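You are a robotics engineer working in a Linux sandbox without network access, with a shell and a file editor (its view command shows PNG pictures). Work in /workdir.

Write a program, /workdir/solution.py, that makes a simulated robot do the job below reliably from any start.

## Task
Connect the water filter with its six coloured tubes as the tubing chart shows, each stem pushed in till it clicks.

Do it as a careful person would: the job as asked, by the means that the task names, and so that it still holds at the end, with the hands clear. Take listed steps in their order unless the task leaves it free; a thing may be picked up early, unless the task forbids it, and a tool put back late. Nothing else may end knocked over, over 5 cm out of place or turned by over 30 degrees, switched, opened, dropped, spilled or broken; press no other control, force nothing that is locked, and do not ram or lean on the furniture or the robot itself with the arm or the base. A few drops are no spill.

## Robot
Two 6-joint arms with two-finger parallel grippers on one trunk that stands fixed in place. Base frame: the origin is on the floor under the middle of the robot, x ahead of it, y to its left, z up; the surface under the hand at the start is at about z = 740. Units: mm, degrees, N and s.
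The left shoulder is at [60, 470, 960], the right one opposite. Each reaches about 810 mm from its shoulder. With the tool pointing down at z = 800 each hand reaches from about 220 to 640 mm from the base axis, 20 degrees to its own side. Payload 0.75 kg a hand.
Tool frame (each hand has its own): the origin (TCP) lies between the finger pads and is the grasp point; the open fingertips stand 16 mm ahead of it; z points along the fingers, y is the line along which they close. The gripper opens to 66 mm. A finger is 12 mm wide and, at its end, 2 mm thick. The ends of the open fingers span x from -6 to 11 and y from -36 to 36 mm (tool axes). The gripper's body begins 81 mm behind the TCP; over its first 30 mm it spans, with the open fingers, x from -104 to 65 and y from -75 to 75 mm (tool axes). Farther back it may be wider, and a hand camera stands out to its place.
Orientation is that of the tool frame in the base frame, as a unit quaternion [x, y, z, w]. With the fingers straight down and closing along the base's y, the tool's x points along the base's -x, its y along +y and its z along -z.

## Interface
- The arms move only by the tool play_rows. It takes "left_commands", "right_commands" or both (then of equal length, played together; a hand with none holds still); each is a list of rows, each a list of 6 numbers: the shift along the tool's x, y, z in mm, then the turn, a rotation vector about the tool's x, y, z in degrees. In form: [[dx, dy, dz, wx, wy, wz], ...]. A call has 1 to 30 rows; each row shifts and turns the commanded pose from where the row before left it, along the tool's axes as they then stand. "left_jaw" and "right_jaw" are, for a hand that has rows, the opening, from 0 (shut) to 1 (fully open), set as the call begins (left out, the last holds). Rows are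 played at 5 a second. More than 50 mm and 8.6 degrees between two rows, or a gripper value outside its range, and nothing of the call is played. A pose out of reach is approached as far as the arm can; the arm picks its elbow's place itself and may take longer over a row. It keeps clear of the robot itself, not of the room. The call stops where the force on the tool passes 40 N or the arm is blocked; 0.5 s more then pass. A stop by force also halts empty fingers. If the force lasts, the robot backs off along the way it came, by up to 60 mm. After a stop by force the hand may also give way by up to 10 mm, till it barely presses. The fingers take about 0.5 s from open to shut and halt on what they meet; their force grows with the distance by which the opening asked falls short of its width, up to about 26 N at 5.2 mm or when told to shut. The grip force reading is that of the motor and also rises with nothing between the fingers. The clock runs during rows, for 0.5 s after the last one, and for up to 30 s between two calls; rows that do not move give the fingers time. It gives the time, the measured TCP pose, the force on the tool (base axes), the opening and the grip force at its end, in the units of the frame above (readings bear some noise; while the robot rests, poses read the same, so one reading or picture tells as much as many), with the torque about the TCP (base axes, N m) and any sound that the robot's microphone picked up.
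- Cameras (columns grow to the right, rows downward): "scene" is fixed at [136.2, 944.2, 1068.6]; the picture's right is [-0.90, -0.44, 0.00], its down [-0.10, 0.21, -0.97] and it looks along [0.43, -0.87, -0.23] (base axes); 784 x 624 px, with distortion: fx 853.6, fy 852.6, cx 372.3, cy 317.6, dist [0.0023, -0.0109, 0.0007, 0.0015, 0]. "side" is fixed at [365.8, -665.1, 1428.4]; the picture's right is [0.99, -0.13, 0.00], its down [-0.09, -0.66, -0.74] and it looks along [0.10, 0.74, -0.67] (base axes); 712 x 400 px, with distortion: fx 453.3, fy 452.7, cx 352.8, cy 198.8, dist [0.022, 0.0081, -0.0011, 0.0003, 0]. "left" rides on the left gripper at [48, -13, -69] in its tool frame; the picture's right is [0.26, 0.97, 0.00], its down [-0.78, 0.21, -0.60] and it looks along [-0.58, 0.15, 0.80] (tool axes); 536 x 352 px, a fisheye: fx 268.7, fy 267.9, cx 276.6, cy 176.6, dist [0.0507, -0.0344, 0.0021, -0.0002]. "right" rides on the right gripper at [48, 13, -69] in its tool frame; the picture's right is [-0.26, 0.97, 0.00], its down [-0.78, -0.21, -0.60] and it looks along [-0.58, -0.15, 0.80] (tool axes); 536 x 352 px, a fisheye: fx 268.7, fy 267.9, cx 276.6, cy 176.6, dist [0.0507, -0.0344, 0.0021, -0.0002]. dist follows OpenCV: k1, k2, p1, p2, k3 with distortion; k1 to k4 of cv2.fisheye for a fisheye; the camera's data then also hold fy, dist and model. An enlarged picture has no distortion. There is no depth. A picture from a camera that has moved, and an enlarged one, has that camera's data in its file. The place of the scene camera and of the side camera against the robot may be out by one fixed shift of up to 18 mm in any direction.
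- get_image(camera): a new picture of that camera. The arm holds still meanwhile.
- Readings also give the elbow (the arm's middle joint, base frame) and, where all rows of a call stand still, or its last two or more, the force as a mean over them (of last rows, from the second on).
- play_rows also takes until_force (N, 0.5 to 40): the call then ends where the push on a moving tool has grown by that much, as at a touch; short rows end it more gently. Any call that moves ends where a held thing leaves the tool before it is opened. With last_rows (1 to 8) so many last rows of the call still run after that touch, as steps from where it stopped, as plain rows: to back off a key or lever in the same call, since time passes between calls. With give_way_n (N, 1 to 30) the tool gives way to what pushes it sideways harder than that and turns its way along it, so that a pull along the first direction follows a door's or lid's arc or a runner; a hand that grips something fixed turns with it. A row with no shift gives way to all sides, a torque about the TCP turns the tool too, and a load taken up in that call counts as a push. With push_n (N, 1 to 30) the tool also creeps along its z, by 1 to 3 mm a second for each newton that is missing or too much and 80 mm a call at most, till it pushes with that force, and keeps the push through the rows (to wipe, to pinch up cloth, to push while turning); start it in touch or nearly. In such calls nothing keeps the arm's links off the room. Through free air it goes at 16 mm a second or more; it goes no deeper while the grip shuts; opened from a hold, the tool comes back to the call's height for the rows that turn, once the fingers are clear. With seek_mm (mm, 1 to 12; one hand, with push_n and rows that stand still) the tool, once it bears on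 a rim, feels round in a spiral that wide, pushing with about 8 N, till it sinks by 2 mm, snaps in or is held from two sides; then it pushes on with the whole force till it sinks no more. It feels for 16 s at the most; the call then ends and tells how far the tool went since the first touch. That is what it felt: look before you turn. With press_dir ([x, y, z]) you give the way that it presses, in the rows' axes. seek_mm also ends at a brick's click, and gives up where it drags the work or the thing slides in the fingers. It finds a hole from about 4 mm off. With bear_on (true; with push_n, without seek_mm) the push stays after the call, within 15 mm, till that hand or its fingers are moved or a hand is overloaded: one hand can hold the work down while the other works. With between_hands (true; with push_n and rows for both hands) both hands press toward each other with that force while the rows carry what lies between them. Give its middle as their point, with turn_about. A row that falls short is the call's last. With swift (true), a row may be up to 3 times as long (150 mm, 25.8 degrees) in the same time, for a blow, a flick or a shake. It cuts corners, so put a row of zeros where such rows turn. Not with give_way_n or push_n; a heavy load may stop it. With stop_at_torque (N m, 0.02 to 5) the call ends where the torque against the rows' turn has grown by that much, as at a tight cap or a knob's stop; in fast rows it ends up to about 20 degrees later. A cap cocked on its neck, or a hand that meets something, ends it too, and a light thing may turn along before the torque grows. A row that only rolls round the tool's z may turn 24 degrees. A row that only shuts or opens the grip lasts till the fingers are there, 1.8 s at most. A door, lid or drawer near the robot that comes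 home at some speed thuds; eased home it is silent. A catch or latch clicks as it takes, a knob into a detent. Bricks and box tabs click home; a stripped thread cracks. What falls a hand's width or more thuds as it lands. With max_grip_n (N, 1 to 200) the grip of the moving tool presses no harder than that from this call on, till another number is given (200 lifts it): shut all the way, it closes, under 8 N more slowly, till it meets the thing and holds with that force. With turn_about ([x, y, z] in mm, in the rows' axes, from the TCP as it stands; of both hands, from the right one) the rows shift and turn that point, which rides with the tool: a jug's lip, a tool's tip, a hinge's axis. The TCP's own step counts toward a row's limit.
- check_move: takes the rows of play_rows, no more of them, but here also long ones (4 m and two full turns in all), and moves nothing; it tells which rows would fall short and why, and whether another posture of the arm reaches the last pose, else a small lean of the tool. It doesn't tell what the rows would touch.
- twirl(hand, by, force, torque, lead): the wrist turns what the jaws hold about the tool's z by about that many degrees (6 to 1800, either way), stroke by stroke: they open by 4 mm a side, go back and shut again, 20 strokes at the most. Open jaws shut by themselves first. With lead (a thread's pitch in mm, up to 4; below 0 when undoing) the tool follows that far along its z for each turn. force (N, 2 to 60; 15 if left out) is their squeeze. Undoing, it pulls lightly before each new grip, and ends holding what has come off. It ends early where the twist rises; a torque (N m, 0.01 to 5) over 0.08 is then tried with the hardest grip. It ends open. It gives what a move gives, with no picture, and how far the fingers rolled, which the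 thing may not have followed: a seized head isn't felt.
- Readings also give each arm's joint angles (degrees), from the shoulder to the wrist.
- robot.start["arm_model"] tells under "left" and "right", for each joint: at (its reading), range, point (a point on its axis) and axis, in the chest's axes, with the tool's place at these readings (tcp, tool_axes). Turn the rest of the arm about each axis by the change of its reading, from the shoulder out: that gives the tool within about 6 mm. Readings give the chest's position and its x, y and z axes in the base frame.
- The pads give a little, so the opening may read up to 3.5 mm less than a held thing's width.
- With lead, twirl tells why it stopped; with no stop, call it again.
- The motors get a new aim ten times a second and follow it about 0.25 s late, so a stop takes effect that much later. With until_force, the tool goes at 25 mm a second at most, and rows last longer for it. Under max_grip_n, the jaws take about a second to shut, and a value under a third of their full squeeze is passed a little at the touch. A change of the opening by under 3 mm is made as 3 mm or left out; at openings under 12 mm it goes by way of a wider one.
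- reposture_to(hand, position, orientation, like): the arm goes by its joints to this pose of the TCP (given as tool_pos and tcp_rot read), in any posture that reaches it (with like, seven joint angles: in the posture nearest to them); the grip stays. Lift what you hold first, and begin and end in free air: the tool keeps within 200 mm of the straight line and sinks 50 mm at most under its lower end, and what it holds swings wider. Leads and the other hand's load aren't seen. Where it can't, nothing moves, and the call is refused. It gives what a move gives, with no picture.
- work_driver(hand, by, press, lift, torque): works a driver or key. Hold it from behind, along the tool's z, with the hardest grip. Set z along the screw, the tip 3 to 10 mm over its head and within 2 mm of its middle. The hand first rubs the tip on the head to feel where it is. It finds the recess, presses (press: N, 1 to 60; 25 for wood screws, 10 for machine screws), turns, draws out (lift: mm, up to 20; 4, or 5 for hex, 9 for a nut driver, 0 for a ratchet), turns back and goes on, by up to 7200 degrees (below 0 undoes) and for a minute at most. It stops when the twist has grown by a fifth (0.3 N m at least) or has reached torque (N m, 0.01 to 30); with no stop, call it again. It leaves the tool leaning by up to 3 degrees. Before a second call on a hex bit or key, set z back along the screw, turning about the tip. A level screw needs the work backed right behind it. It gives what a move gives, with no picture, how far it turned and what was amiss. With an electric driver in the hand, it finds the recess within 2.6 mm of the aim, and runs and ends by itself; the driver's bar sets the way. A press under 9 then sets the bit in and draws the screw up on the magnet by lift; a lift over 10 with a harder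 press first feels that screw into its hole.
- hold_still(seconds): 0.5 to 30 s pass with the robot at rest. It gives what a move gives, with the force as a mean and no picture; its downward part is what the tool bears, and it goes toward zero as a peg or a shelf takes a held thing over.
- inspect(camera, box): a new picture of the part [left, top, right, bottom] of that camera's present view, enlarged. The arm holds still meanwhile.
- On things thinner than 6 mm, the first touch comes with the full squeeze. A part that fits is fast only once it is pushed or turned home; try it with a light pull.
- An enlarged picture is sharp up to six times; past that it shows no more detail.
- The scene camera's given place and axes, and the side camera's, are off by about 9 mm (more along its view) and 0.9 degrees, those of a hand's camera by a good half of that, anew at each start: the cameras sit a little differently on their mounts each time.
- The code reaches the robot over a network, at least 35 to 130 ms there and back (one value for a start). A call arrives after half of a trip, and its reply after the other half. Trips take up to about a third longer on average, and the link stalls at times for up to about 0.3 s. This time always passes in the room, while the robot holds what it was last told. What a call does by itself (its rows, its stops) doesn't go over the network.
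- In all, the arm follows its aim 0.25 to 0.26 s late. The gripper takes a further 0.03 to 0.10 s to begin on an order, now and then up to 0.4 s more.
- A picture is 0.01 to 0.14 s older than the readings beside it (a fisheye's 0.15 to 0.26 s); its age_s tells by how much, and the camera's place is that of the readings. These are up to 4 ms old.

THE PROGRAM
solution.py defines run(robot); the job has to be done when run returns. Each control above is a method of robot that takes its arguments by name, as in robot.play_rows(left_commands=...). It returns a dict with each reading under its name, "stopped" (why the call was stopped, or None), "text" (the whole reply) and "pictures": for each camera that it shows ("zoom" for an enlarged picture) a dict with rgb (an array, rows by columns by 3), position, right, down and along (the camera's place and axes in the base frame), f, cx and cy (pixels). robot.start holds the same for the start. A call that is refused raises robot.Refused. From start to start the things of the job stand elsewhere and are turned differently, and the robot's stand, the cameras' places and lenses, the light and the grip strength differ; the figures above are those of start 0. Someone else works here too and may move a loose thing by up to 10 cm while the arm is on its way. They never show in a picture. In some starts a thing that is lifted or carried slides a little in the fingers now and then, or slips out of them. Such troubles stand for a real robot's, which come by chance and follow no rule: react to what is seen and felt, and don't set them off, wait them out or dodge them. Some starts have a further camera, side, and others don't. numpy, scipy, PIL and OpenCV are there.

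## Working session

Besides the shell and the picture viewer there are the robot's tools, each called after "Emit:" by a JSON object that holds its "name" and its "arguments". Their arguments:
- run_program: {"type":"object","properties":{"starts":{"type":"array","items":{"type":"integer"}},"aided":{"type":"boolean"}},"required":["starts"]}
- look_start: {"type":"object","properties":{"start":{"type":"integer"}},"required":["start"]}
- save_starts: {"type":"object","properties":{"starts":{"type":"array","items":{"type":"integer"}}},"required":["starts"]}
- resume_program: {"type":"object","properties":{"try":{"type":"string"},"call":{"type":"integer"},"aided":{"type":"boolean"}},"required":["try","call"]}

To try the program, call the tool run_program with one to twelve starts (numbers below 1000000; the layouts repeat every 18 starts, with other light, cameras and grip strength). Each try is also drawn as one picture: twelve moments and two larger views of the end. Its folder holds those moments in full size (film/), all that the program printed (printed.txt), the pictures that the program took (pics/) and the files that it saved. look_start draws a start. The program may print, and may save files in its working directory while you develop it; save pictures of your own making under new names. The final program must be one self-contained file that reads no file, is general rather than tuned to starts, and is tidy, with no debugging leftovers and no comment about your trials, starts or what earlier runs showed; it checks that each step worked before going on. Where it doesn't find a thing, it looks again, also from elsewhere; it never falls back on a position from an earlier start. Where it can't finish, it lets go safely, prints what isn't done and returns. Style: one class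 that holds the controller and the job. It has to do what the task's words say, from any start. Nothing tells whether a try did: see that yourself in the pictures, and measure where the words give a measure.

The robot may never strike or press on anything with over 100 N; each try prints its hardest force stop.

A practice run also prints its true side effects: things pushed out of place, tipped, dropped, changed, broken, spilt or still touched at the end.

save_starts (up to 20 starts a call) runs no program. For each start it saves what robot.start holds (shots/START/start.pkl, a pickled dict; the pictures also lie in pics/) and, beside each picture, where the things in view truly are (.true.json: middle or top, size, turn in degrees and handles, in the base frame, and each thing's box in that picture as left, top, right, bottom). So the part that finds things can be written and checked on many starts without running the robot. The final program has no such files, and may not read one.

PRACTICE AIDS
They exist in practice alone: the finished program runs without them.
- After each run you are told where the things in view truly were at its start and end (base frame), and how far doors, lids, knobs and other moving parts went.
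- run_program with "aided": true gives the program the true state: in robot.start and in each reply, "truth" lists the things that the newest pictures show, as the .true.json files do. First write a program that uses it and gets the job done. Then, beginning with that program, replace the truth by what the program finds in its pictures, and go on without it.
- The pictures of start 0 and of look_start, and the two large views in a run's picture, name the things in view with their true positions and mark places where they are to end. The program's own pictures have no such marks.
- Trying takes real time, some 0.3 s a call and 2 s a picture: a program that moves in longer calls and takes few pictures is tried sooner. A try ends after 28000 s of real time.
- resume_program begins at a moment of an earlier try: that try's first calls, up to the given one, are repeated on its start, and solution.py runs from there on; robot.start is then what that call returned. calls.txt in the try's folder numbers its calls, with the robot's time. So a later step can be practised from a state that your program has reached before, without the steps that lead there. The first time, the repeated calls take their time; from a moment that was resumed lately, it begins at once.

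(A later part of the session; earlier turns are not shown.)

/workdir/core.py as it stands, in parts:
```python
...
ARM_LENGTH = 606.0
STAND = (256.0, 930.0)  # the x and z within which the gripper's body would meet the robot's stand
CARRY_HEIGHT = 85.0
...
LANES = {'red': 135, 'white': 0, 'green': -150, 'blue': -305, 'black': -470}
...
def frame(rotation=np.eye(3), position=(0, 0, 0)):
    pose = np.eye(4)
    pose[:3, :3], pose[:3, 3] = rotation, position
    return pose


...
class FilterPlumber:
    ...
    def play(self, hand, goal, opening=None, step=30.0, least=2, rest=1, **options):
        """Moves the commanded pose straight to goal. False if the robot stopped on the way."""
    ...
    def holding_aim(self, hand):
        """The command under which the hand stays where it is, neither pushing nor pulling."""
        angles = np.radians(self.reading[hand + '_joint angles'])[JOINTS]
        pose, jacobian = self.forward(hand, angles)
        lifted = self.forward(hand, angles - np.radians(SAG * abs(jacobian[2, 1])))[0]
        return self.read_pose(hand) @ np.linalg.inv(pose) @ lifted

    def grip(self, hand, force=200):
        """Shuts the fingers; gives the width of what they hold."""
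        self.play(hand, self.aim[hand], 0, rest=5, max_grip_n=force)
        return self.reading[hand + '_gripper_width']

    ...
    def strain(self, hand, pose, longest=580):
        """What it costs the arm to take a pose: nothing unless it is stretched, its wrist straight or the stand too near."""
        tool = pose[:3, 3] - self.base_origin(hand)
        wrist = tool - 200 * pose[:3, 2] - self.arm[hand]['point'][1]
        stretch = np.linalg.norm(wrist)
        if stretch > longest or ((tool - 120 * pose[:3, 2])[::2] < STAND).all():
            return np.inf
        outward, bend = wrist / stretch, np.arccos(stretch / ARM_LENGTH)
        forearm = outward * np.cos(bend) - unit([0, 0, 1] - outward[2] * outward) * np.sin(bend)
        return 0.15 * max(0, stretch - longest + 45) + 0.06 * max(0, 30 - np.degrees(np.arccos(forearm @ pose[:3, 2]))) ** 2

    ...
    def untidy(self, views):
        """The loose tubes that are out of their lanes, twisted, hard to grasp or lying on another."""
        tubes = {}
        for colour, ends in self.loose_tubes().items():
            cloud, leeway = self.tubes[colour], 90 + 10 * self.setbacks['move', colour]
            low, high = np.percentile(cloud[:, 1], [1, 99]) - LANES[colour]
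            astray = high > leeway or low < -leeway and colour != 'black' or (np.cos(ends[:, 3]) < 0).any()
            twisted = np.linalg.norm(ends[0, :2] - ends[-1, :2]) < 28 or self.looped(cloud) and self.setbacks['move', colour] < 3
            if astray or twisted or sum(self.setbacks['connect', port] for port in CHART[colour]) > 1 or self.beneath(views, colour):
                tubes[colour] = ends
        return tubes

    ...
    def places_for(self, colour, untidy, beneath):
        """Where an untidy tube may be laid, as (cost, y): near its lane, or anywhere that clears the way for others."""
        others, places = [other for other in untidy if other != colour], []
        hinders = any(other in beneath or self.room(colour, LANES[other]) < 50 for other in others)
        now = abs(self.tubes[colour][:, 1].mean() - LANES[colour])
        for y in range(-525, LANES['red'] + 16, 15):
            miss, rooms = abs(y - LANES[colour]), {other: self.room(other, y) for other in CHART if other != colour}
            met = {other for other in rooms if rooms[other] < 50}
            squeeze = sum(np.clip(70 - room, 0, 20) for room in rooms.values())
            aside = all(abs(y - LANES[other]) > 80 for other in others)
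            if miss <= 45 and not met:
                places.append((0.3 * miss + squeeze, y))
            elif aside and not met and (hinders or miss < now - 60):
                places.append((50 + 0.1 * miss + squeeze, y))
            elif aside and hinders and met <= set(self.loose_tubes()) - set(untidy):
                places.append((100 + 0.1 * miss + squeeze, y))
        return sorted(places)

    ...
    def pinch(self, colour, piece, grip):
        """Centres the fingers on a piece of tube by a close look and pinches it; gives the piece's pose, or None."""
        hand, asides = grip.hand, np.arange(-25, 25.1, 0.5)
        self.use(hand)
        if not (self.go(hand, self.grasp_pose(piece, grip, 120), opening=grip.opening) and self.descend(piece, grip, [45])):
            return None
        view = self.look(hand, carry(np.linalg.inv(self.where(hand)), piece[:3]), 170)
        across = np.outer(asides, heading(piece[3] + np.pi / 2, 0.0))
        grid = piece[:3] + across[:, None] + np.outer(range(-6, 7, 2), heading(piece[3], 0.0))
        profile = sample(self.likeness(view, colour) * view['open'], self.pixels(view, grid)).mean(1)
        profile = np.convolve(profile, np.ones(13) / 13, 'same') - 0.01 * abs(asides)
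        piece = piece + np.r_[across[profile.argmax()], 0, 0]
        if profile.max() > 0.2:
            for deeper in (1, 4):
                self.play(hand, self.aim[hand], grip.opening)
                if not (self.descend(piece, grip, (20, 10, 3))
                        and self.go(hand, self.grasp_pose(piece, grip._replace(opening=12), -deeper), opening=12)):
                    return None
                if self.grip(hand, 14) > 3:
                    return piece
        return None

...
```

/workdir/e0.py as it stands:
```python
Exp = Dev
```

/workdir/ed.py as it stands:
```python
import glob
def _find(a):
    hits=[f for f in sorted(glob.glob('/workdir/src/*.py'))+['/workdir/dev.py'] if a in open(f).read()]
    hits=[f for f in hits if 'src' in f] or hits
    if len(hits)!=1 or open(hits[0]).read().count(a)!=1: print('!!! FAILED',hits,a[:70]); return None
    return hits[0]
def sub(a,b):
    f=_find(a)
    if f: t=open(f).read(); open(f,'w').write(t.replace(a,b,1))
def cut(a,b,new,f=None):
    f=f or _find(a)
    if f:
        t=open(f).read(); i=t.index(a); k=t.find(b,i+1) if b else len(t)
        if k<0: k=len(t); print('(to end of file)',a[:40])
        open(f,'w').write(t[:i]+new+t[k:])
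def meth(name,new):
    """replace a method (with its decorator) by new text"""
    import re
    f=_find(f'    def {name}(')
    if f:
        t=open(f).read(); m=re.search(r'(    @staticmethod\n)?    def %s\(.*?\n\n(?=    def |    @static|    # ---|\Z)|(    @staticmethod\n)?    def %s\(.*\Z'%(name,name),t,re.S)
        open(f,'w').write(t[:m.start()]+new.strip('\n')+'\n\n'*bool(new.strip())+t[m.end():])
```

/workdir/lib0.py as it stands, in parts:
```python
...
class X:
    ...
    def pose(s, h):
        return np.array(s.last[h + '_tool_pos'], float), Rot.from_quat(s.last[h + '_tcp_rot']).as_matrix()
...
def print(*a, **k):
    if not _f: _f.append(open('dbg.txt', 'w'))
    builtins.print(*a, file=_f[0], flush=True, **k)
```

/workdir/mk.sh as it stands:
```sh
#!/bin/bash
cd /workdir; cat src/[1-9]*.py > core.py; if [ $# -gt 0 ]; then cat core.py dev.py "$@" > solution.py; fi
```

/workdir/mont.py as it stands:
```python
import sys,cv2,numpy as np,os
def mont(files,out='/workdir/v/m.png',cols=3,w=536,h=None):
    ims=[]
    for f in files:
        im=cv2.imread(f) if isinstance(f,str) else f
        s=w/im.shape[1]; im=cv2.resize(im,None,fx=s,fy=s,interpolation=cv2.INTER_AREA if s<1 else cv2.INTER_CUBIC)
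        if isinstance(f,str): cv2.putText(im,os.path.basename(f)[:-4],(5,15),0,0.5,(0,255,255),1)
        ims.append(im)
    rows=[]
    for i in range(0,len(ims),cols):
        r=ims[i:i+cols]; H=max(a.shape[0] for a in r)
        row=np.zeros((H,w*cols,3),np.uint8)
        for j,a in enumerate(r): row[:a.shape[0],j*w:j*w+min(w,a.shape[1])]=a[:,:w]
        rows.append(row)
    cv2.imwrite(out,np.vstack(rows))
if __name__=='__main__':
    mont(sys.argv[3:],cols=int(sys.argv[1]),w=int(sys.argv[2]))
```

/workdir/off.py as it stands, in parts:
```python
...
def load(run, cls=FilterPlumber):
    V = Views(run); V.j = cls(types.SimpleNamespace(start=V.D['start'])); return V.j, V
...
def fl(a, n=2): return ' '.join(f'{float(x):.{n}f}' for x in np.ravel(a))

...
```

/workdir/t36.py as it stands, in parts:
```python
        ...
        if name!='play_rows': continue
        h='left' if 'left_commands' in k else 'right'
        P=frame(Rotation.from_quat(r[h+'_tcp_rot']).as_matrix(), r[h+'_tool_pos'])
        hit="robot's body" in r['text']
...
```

```bash
cd /workdir; python3 - <<'E'
from off import *
import re,collections
C=collections.Counter()
for run in ['runs/033_start40','runs/030_start40','runs/030_start41','runs/030_start36']:
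    D=pickle.load(open(run+'/D.pkl','rb'))
    for i,(name,k,r) in enumerate(D['calls']):
        if r.get('stopped') and 'force' not in r['stopped'] or 'body' in r.get('text',''):
            h='left' if 'left_commands' in k else 'right'
            P=frame(Rotation.from_quat(r[h+'_tcp_rot']).as_matrix(), r[h+'_tool_pos'])
            print(run[5:],i,h,fl(P[:3,3],0),fl(P[:3,2]),fl(P[:3,1]),r['stopped'],'|',r['text'][:150].replace('\n',' '))
E
```

```text
033_start40 192 left 213 142 768 -0.36 -0.44 -0.83 0.92 -0.31 -0.23 None | t: 292.7 left_tool_pos: [212.9, 141.9, 768.5] left_tcp_rot: [0.757, 0.583, -0.286, 0.067] left_force: [3.5, -2.2, 3.3] left_torque: [0.01, 0.22, -0.18
033_start40 193 left 212 142 767 -0.36 -0.43 -0.83 0.92 -0.31 -0.24 None | t: 293.5 left_tool_pos: [211.9, 142.0, 767.3] left_tcp_rot: [0.758, 0.582, -0.287, 0.065] left_force: [1.6, 0.1, 4.5] left_torque: [-0.03, 0.25, -0.18
033_start40 199 left 211 142 766 -0.35 -0.43 -0.83 0.92 -0.31 -0.23 None | t: 306.9 left_tool_pos: [211.2, 141.5, 766.4] left_tcp_rot: [0.758, 0.583, -0.284, 0.065] left_force: [-1.5, 3.9, 4.6] left_torque: [-0.07, 0.27, -0.0
033_start40 201 left 216 153 778 -0.37 -0.42 -0.83 0.92 -0.31 -0.26 stopped in row 3 (left hand): the held thing left the tool; the commanded pose is now the measured one | t: 310.7 left_tool_pos: [216.0, 153.1, 777.7] left_tcp_rot: [0.756, 0.586, -0.287, 0.053] left_force: [2.5, -0.9, -0.4] left_torque: [0.02, 0.24, -0.1
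033_start40 249 left 212 152 765 -0.37 -0.42 -0.83 0.91 -0.34 -0.24 None | t: 387.7 left_tool_pos: [212.5, 152.1, 765.0] left_tcp_rot: [0.766, 0.573, -0.285, 0.058] left_force: [0.1, 1.3, 3.7] left_torque: [-0.03, 0.2, -0.18]
033_start40 251 left 215 157 771 -0.38 -0.41 -0.83 0.91 -0.33 -0.25 stopped in row 3 (left hand): the held thing left the tool; the commanded pose is now the measured one | t: 391.8 left_tool_pos: [214.9, 156.6, 770.7] left_tcp_rot: [0.763, 0.575, -0.289, 0.052] left_force: [2.9, -1.0, -0.7] left_torque: [-0.02, 0.25, -0.
030_start40 190 left 214 145 768 -0.35 -0.44 -0.83 0.93 -0.29 -0.23 None | t: 273.2 left_tool_pos: [213.8, 144.6, 768.1] left_tcp_rot: [0.75, 0.593, -0.285, 0.069] left_force: [2.7, -1.3, 4.5] left_torque: [-0.01, 0.22, -0.18
030_start40 191 left 213 145 768 -0.35 -0.44 -0.83 0.93 -0.29 -0.24 None | t: 274.5 left_tool_pos: [213.3, 144.9, 767.6] left_tcp_rot: [0.75, 0.593, -0.285, 0.068] left_force: [2.3, -0.6, 4.5] left_torque: [-0.02, 0.16, -0.11
030_start40 197 left 212 147 766 -0.35 -0.43 -0.83 0.93 -0.29 -0.24 None | t: 282.7 left_tool_pos: [212.2, 146.6, 766.1] left_tcp_rot: [0.751, 0.593, -0.282, 0.064] left_force: [0.6, 0.5, 3.9] left_torque: [0.07, -0.29, 0.07]
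030_start40 199 left 217 157 778 -0.36 -0.43 -0.83 0.92 -0.28 -0.26 stopped in row 3 (left hand): the held thing left the tool; the commanded pose is now the measured one | t: 286.5 left_tool_pos: [217.4, 157.4, 777.7] left_tcp_rot: [0.747, 0.597, -0.287, 0.056] left_force: [3.1, -1.6, -0.2] left_torque: [-0.01, 0.23, -0.
030_start40 240 left 209 147 768 -0.30 -0.47 -0.83 0.95 -0.18 -0.25 None | t: 349.0 left_tool_pos: [209.4, 147.0, 768.5] left_tcp_rot: [0.713, 0.637, -0.282, 0.077] left_force: [-0.6, 3.6, 5.6] left_torque: [-0.06, 0.2, -0.18
030_start40 241 left 209 147 768 -0.30 -0.47 -0.83 0.95 -0.18 -0.25 None | t: 350.4 left_tool_pos: [209.3, 146.7, 768.2] left_tcp_rot: [0.714, 0.637, -0.281, 0.078] left_force: [-0.9, 2.8, 4.0] left_torque: [-0.11, 0.27, -0.1
030_start40 247 left 210 146 768 -0.30 -0.46 -0.84 0.95 -0.19 -0.24 None | t: 359.1 left_tool_pos: [209.6, 146.3, 768.0] left_tcp_rot: [0.72, 0.632, -0.276, 0.079] left_force: [-3.3, 4.7, 3.2] left_torque: [-0.04, 0.12, -0.01
030_start40 345 left 212 154 768 -0.33 -0.44 -0.83 0.94 -0.25 -0.24 None | t: 508.1 left_tool_pos: [212.5, 154.1, 768.0] left_tcp_rot: [0.738, 0.609, -0.283, 0.068] left_force: [0.3, 1.0, 4.8] left_torque: [-0.03, 0.26, -0.16
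030_start40 346 left 212 153 768 -0.33 -0.45 -0.83 0.94 -0.25 -0.24 None | t: 509.6 left_tool_pos: [212.5, 152.6, 767.6] left_tcp_rot: [0.739, 0.607, -0.284, 0.072] left_force: [1.6, -1.4, 4.1] left_torque: [-0.02, 0.23, -0.1
030_start40 352 left 214 156 768 -0.33 -0.44 -0.84 0.94 -0.26 -0.23 None | t: 517.7 left_tool_pos: [214.4, 155.7, 768.5] left_tcp_rot: [0.742, 0.606, -0.277, 0.071] left_force: [-0.3, 6.9, 9.2] left_torque: [0.03, 0.2, -0.21]
030_start40 450 left 210 154 768 -0.30 -0.46 -0.83 0.95 -0.18 -0.25 None | t: 667.6 left_tool_pos: [209.7, 153.8, 767.6] left_tcp_rot: [0.716, 0.635, -0.28, 0.076] left_force: [-4.3, 6.1, 5.2] left_torque: [-0.07, 0.23, -0.1]
030_start40 451 left 210 154 767 -0.31 -0.46 -0.83 0.95 -0.19 -0.25 None | t: 668.9 left_tool_pos: [209.8, 153.6, 767.3] left_tcp_rot: [0.717, 0.633, -0.28, 0.075] left_force: [-4.9, 3.9, 5.2] left_torque: [0.05, -0.14, 0.01]
030_start40 457 left 210 153 767 -0.30 -0.46 -0.84 0.95 -0.19 -0.24 None | t: 677.7 left_tool_pos: [210.0, 153.2, 767.4] left_tcp_rot: [0.722, 0.63, -0.275, 0.076] left_force: [-4.6, 5.8, 3.6] left_torque: [-0.03, 0.18, 0.0] 
030_start40 555 left 210 157 769 -0.31 -0.46 -0.83 0.95 -0.19 -0.25 None | t: 827.5 left_tool_pos: [209.7, 157.2, 768.6] left_tcp_rot: [0.718, 0.632, -0.281, 0.075] left_force: [-0.2, 2.4, 4.4] left_torque: [-0.07, 0.2, -0.16
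030_start40 556 left 210 157 768 -0.31 -0.46 -0.83 0.95 -0.19 -0.24 None | t: 828.3 left_tool_pos: [209.5, 156.8, 768.2] left_tcp_rot: [0.719, 0.631, -0.279, 0.076] left_force: [-1.7, 2.5, 4.1] left_torque: [-0.09, 0.24, -0.1
030_start40 562 left 207 159 767 -0.31 -0.45 -0.84 0.95 -0.20 -0.24 None | t: 837.0 left_tool_pos: [207.2, 158.8, 767.1] left_tcp_rot: [0.725, 0.628, -0.274, 0.072] left_force: [-5.2, 6.8, 4.2] left_torque: [-0.03, 0.04, 0.03
030_start41 79 right 250 13 769 0.07 0.32 -0.94 -0.93 0.37 0.05 None | t: 102.7 left_tool_pos: [300.0, 429.9, 1014.9] left_tcp_rot: [0.002, 1.0, 0.003, -0.012] left_force: [5.1, -0.7, 0.4] left_torque: [-0.02, 0.09, -0.04
030_start41 80 right 251 14 769 0.08 0.32 -0.94 -0.93 0.37 0.05 None | t: 103.7 left_tool_pos: [300.0, 429.9, 1014.9] left_tcp_rot: [0.002, 1.0, 0.003, -0.012] left_force: [3.1, -0.2, 0.4] left_torque: [0.06, 0.08, -0.05]
030_start41 86 right 251 14 769 0.08 0.32 -0.94 -0.93 0.37 0.05 None | t: 112.0 left_tool_pos: [299.7, 429.8, 1014.9] left_tcp_rot: [0.002, 1.0, 0.002, -0.01] left_force: [3.9, -0.1, 0.1] left_torque: [-0.01, 0.0, -0.05] 
030_start41 130 right 251 19 768 0.11 0.31 -0.94 -0.87 0.49 0.06 None | t: 178.6 left_tool_pos: [299.7, 430.2, 1015.1] left_tcp_rot: [0.002, 1.0, 0.001, -0.01] left_force: [3.4, 0.5, 0.0] left_torque: [0.04, 0.14, 0.01] le
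030_start41 136 right 252 18 768 0.11 0.31 -0.94 -0.87 0.49 0.06 None | t: 187.1 left_tool_pos: [299.7, 430.1, 1015.3] left_tcp_rot: [0.003, 1.0, 0.001, -0.01] left_force: [2.9, -0.2, -0.2] left_torque: [0.01, 0.11, -0.04]
030_start41 180 right 253 24 769 0.12 0.31 -0.94 -0.85 0.52 0.06 None | t: 254.2 left_tool_pos: [299.9, 429.8, 1014.9] left_tcp_rot: [0.0, 1.0, 0.002, -0.01] left_force: [3.3, -1.0, 0.2] left_torque: [-0.03, 0.03, -0.01] l
030_start41 185 right 252 18 768 0.12 0.29 -0.95 -0.85 0.53 0.06 None | t: 261.6 left_tool_pos: [299.8, 429.8, 1015.2] left_tcp_rot: [0.0, 1.0, 0.002, -0.01] left_force: [3.4, -0.4, 0.0] left_torque: [-0.03, 0.07, -0.04] l
030_start41 186 right 252 20 768 0.12 0.30 -0.95 -0.85 0.53 0.06 None | t: 262.6 left_tool_pos: [299.8, 429.8, 1015.2] left_tcp_rot: [0.001, 1.0, 0.002, -0.01] left_force: [3.7, -0.4, 0.1] left_torque: [-0.01, 0.04, -0.05]
030_start41 229 left 233 436 774 0.03 0.25 -0.97 -0.19 0.95 0.24 None | t: 327.7 left_tool_pos: [233.3, 436.3, 773.5] left_tcp_rot: [-0.095, 0.987, 0.124, 0.028] left_force: [2.7, -3.4, 5.3] left_torque: [0.25, 0.19, 0.09]
030_start41 230 left 233 436 773 0.03 0.25 -0.97 -0.20 0.95 0.24 None | t: 328.5 left_tool_pos: [233.1, 436.5, 773.3] left_tcp_rot: [-0.096, 0.987, 0.125, 0.028] left_force: [0.8, -2.4, 5.8] left_torque: [0.22, 0.21, 0.06]
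030_start41 231 left 232 437 773 0.02 0.25 -0.97 -0.19 0.95 0.24 None | t: 329.4 left_tool_pos: [231.9, 436.6, 773.2] left_tcp_rot: [-0.095, 0.987, 0.125, 0.024] left_force: [-2.8, 0.8, 1.4] left_torque: [-0.27, -0.22, -0.
030_start41 237 left 231 440 775 0.02 0.26 -0.97 -0.21 0.95 0.25 None | t: 337.7 left_tool_pos: [231.0, 439.9, 775.0] left_tcp_rot: [-0.103, 0.986, 0.127, 0.023] left_force: [-1.0, -1.1, 3.6] left_torque: [-0.08, -0.06, -0
030_start41 282 right 255 19 769 0.11 0.32 -0.94 -0.89 0.46 0.06 None | t: 405.0 left_tool_pos: [300.0, 429.7, 1014.4] left_tcp_rot: [-0.001, 1.0, 0.003, -0.013] left_force: [4.8, -0.7, 0.6] left_torque: [-0.07, 0.18, -0.0
030_start41 287 right 252 16 769 0.10 0.31 -0.95 -0.89 0.46 0.05 None | t: 412.5 left_tool_pos: [299.9, 429.8, 1014.5] left_tcp_rot: [-0.001, 1.0, 0.003, -0.012] left_force: [3.7, -0.4, -0.4] left_torque: [-0.03, 0.13, -0.
030_start41 288 right 252 17 768 0.10 0.31 -0.95 -0.88 0.46 0.05 None | t: 413.6 left_tool_pos: [299.9, 429.8, 1014.6] left_tcp_rot: [-0.001, 1.0, 0.003, -0.012] left_force: [3.9, 0.0, 0.4] left_torque: [-0.05, 0.06, -0.02
030_start41 333 left 234 439 765 -0.00 0.26 -0.97 -0.31 0.92 0.25 None | t: 481.2 left_tool_pos: [234.3, 439.2, 765.4] left_tcp_rot: [-0.155, 0.979, 0.129, 0.018] left_force: [0.7, -1.1, 2.8] left_torque: [0.04, 0.01, -0.1]
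030_start41 339 left 231 440 768 -0.01 0.26 -0.97 -0.31 0.92 0.25 None | t: 489.6 left_tool_pos: [230.8, 439.8, 767.5] left_tcp_rot: [-0.157, 0.979, 0.128, 0.014] left_force: [0.4, -3.0, 5.1] left_torque: [0.21, 0.19, 0.09]
030_start41 384 right 252 22 768 0.11 0.31 -0.94 -0.88 0.48 0.06 None | t: 556.8 left_tool_pos: [300.0, 430.5, 1014.4] left_tcp_rot: [0.0, 1.0, 0.002, -0.014] left_force: [5.2, -0.2, 0.4] left_torque: [0.05, 0.15, -0.03] l
030_start41 389 right 250 17 769 0.11 0.30 -0.95 -0.88 0.48 0.05 None | t: 564.2 left_tool_pos: [299.9, 430.3, 1014.8] left_tcp_rot: [0.0, 1.0, 0.002, -0.013] left_force: [4.2, 0.1, 0.1] left_torque: [0.09, 0.07, -0.04] le
030_start41 390 right 251 18 769 0.11 0.30 -0.95 -0.88 0.48 0.05 None | t: 565.1 left_tool_pos: [299.9, 430.3, 1014.9] left_tcp_rot: [0.0, 1.0, 0.002, -0.013] left_force: [3.7, -0.1, 0.3] left_torque: [0.06, 0.06, -0.01] l
030_start41 598 left 230 435 774 -0.00 0.25 -0.97 -0.26 0.93 0.25 None | t: 887.5 left_tool_pos: [229.8, 434.8, 774.5] left_tcp_rot: [-0.131, 0.983, 0.127, 0.016] left_force: [1.3, -2.0, 6.8] left_torque: [0.25, 0.2, 0.09] 
030_start41 599 left 230 435 774 -0.00 0.26 -0.97 -0.26 0.93 0.25 None | t: 888.4 left_tool_pos: [229.7, 434.9, 774.3] left_tcp_rot: [-0.131, 0.983, 0.128, 0.016] left_force: [2.2, -2.6, 6.2] left_torque: [0.21, 0.23, 0.07]
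030_start41 600 left 229 436 774 0.00 0.26 -0.97 -0.26 0.93 0.25 None | t: 889.2 left_tool_pos: [229.4, 435.5, 773.9] left_tcp_rot: [-0.131, 0.983, 0.128, 0.018] left_force: [-0.1, -2.3, 2.7] left_torque: [0.07, 0.05, -0.0
030_start41 648 left 233 435 774 0.02 0.26 -0.97 -0.20 0.95 0.25 None | t: 960.6 left_tool_pos: [232.6, 434.9, 774.2] left_tcp_rot: [-0.099, 0.987, 0.128, 0.021] left_force: [1.5, -2.8, 6.6] left_torque: [0.27, 0.19, 0.1] 
030_start41 649 left 232 435 774 0.02 0.26 -0.97 -0.20 0.95 0.25 None | t: 961.4 left_tool_pos: [232.4, 435.1, 774.0] left_tcp_rot: [-0.098, 0.987, 0.128, 0.021] left_force: [2.7, -2.4, 6.2] left_torque: [0.29, 0.19, 0.13]
030_start41 650 left 232 436 774 0.02 0.26 -0.97 -0.20 0.95 0.25 None | t: 962.8 left_tool_pos: [231.6, 436.0, 773.7] left_tcp_rot: [-0.101, 0.986, 0.128, 0.022] left_force: [-0.1, -0.2, 2.9] left_torque: [0.03, 0.02, 0.0]
030_start41 656 left 228 438 775 0.01 0.26 -0.96 -0.22 0.94 0.26 None | t: 971.4 left_tool_pos: [228.3, 438.4, 775.4] left_tcp_rot: [-0.11, 0.985, 0.132, 0.02] left_force: [0.9, -2.4, 6.3] left_torque: [0.25, 0.24, 0.06] l
030_start41 698 left 232 436 775 0.01 0.25 -0.97 -0.22 0.94 0.24 None | t: 1034.6 left_tool_pos: [231.8, 436.0, 775.0] left_tcp_rot: [-0.11, 0.986, 0.125, 0.02] left_force: [1.7, -3.1, 6.1] left_torque: [0.24, 0.22, 0.1] l
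030_start41 699 left 232 436 775 0.01 0.25 -0.97 -0.22 0.94 0.24 None | t: 1035.4 left_tool_pos: [231.6, 436.1, 774.9] left_tcp_rot: [-0.11, 0.986, 0.125, 0.019] left_force: [1.3, -3.0, 6.8] left_torque: [0.23, 0.21, 0.1] 
030_start41 700 left 232 436 774 0.01 0.25 -0.97 -0.22 0.94 0.24 None | t: 1036.4 left_tool_pos: [231.6, 436.3, 773.9] left_tcp_rot: [-0.11, 0.986, 0.125, 0.019] left_force: [2.8, -1.1, 6.0] left_torque: [0.26, 0.18, 0.11]
030_start41 706 left 230 440 774 0.00 0.26 -0.97 -0.24 0.94 0.25 None | t: 1045.0 left_tool_pos: [229.8, 439.8, 774.4] left_tcp_rot: [-0.121, 0.984, 0.13, 0.018] left_force: [1.9, -2.3, 5.5] left_torque: [0.22, 0.22, 0.12]
030_start36 288 left 237 261 766 0.00 -0.08 -1.00 1.00 -0.03 0.01 None | t: 439.2 left_tool_pos: [237.0, 260.7, 766.1] left_tcp_rot: [0.717, 0.696, -0.025, 0.029] left_force: [2.3, -1.5, 4.7] left_torque: [0.22, 0.22, -0.06
030_start36 289 left 236 260 766 -0.00 -0.08 -1.00 1.00 -0.03 0.00 None | t: 440.6 left_tool_pos: [236.3, 260.4, 765.6] left_tcp_rot: [0.718, 0.695, -0.029, 0.029] left_force: [0.8, -2.0, 4.0] left_torque: [0.18, 0.17, -0.09
030_start36 295 left 236 261 765 -0.00 -0.08 -1.00 1.00 -0.04 -0.00 None | t: 449.2 left_tool_pos: [236.1, 260.8, 764.9] left_tcp_rot: [0.72, 0.693, -0.03, 0.028] left_force: [-5.7, 4.4, 5.8] left_torque: [0.13, 0.03, -0.06] 
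030_start36 338 left 237 257 766 0.01 -0.08 -1.00 1.00 0.09 -0.00 None | t: 516.0 left_tool_pos: [236.9, 257.0, 765.9] left_tcp_rot: [0.672, 0.739, -0.027, 0.028] left_force: [0.2, -1.1, 5.1] left_torque: [0.2, 0.15, -0.12]
030_start36 339 left 237 257 765 0.01 -0.08 -1.00 1.00 0.10 0.00 None | t: 517.4 left_tool_pos: [237.2, 257.3, 765.4] left_tcp_rot: [0.672, 0.74, -0.026, 0.031] left_force: [0.9, -0.9, 4.4] left_torque: [0.06, 0.09, -0.05]
030_start36 345 left 236 258 765 0.00 -0.08 -1.00 0.99 0.10 -0.00 None | t: 526.1 left_tool_pos: [236.2, 258.2, 765.0] left_tcp_rot: [0.67, 0.741, -0.028, 0.028] left_force: [-1.1, 3.3, 3.8] left_torque: [0.17, 0.25, 0.05] 
030_start36 388 left 237 261 766 -0.01 -0.07 -1.00 1.00 -0.06 -0.00 None | t: 592.3 left_tool_pos: [237.3, 260.9, 765.7] left_tcp_rot: [0.729, 0.684, -0.028, 0.024] left_force: [0.7, -0.3, 5.9] left_torque: [0.22, 0.15, -0.09
030_start36 389 left 238 260 765 -0.01 -0.08 -1.00 1.00 -0.07 -0.00 None | t: 593.7 left_tool_pos: [237.6, 260.4, 765.4] left_tcp_rot: [0.73, 0.683, -0.031, 0.027] left_force: [1.7, -3.7, 5.6] left_torque: [0.17, 0.19, -0.07]
030_start36 395 left 234 262 764 -0.02 -0.07 -1.00 1.00 -0.07 -0.01 None | t: 602.3 left_tool_pos: [234.5, 261.6, 764.1] left_tcp_rot: [0.73, 0.683, -0.03, 0.021] left_force: [-4.2, 5.1, 3.1] left_torque: [0.01, 0.06, 0.07] l
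030_start36 438 left 237 263 767 -0.01 -0.08 -1.00 0.98 -0.17 0.00 None | t: 668.5 left_tool_pos: [236.6, 263.3, 766.8] left_tcp_rot: [0.765, 0.642, -0.03, 0.027] left_force: [2.6, -1.7, 5.8] left_torque: [0.19, 0.17, -0.11]
030_start36 439 left 236 264 766 -0.01 -0.08 -1.00 0.98 -0.17 0.00 None | t: 669.4 left_tool_pos: [236.0, 263.6, 766.2] left_tcp_rot: [0.765, 0.642, -0.03, 0.026] left_force: [-0.7, 1.2, 3.1] left_torque: [-0.05, 0.0, 0.05] 
030_start36 445 left 238 260 766 -0.01 -0.09 -1.00 0.98 -0.18 0.01 None | t: 678.1 left_tool_pos: [238.4, 260.4, 766.0] left_tcp_rot: [0.768, 0.639, -0.031, 0.03] left_force: [-0.1, 0.3, 5.0] left_torque: [0.2, 0.19, -0.1] l
```

```bash
cd /workdir; cat > e_.py <<'E'
from ed import *
sub("STAND = (256.0, 930.0)  # the x and z within which the gripper's body would meet the robot's stand",
    "STAND = 1129.0  # the least sum of x and z at which the gripper's body clears the edge of the robot's stand")
sub("((tool - 120 * pose[:3, 2])[::2] < STAND).all()", "(tool - 120 * pose[:3, 2])[::2].sum() < STAND")
sub("""            for deeper in (1, 4):""", """            for deeper in (0.5, 4):""")
sub("""                if self.grip(hand, 14) > 3:
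                    return piece""", """                self.play(hand, self.holding_aim(hand))  # fingers that press on the table jam as they shut
                if self.grip(hand, 14) > 3:
                    return piece""")
sub("90 + 10 * self.setbacks['move', colour]", "90 + 20 * self.setbacks['move', colour]")
sub("""        now = abs(self.tubes[colour][:, 1].mean() - LANES[colour])
""", """        now = self.tubes[colour][:, 1].mean()
""")
sub("""            aside = all(abs(y - LANES[other]) > 80 for other in others)
""", """            aside = all(abs(y - place) > 80 for place in [now] + [LANES[other] for other in others])
""")
sub("(hinders or miss < now - 60)", "(hinders or miss < abs(now - LANES[colour]) - 60)")
E
python3 e_.py; ./mk.sh e0.py; python3 t29.py $(seq 18 35) | cut -c1-250
```

```text
18 2s red>135(l5,0 c0) green>-45(l30,0 c3) blue>-300(l5,0 c0) green>-150(l-18,27 c27) LEFT []
19 3s red>135(l5,0 c0) blue>-465(r5,-15 c2) green>-150(l5,-15 c3) blue>-300(l18,0 c1) LEFT []
20 3s blue>-300(r-18,0 c2) red>150(l5,-15 c2) green>-195(r30,0 c3) LEFT []
21 3s red>135(l5,0 c0) white>0(l5,0 c0) green>-105(l18,0 c1) blue>-300(l30,0 c4) LEFT []
22 2s red>135(l18,0 c1) green>-120(l30,0 c3) blue>-300(l30,-27 c10) LEFT []
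23 6s black>-465(r18,0 c1) blue>-465(r5,-15 c2) green>-195(l18,0 c1) blue>-300(l5,0 c0) white>-195(l-18,0 c2) red>135(l5,0 c0) white>0(l5,0 c54) LEFT []
24 2s red>135(l5,0 c0) green>-150(l5,0 c0) blue>-300(l18,0 c1) LEFT []
25 6s red>135(l-18,-27 c15) white>0(l5,0 c0) black>-495(r-18,0 c2) blue>-270(l30,0 c3) green>-150(l30,0 c3) LEFT []
26 2s red>135(l5,-15 c2) blue>-240(l5,-15 c2) green>-135(l5,-27 c3) LEFT []
27 2s white>0(l5,-15 c2) red>135(l5,0 c0) green>-150(l5,0 c0) LEFT []
28 1s red>135(l18,-27 c7) blue>-240(l18,-15 c3) green>-135(l-18,-15 c18) LEFT []
29 3s red>135(l5,0 c0) white>0(l5,0 c0) green>-105(l30,0 c3) blue>-300(l18,0 c3) LEFT []
30 3s blue>-270(l5,0 c0) white>45(l5,0 c0) red>150(l5,0 c0) green>-150(l30,0 c3) LEFT []
31 2s red>150(l5,0 c0) black>-480(l18,0 c1) green>-150(l18,-15 c3) LEFT []
32 3s blue>-315(l5,15 c2) white>0(l5,0 c0) red>135(l-18,0 c3) green>-150(l18,0 c1) LEFT []
33 2s red>150(l18,0 c1) green>-135(l5,0 c0) blue>-315(r30,15 c4) LEFT []
34 2s red>135(l5,0 c0) green>-150(l30,0 c3) black>-465(r5,-27 c3) LEFT []
35 3s red>150(l18,0 c1) green>-135(l30,0 c4) blue>-300(l5,15 c2) LEFT []
```

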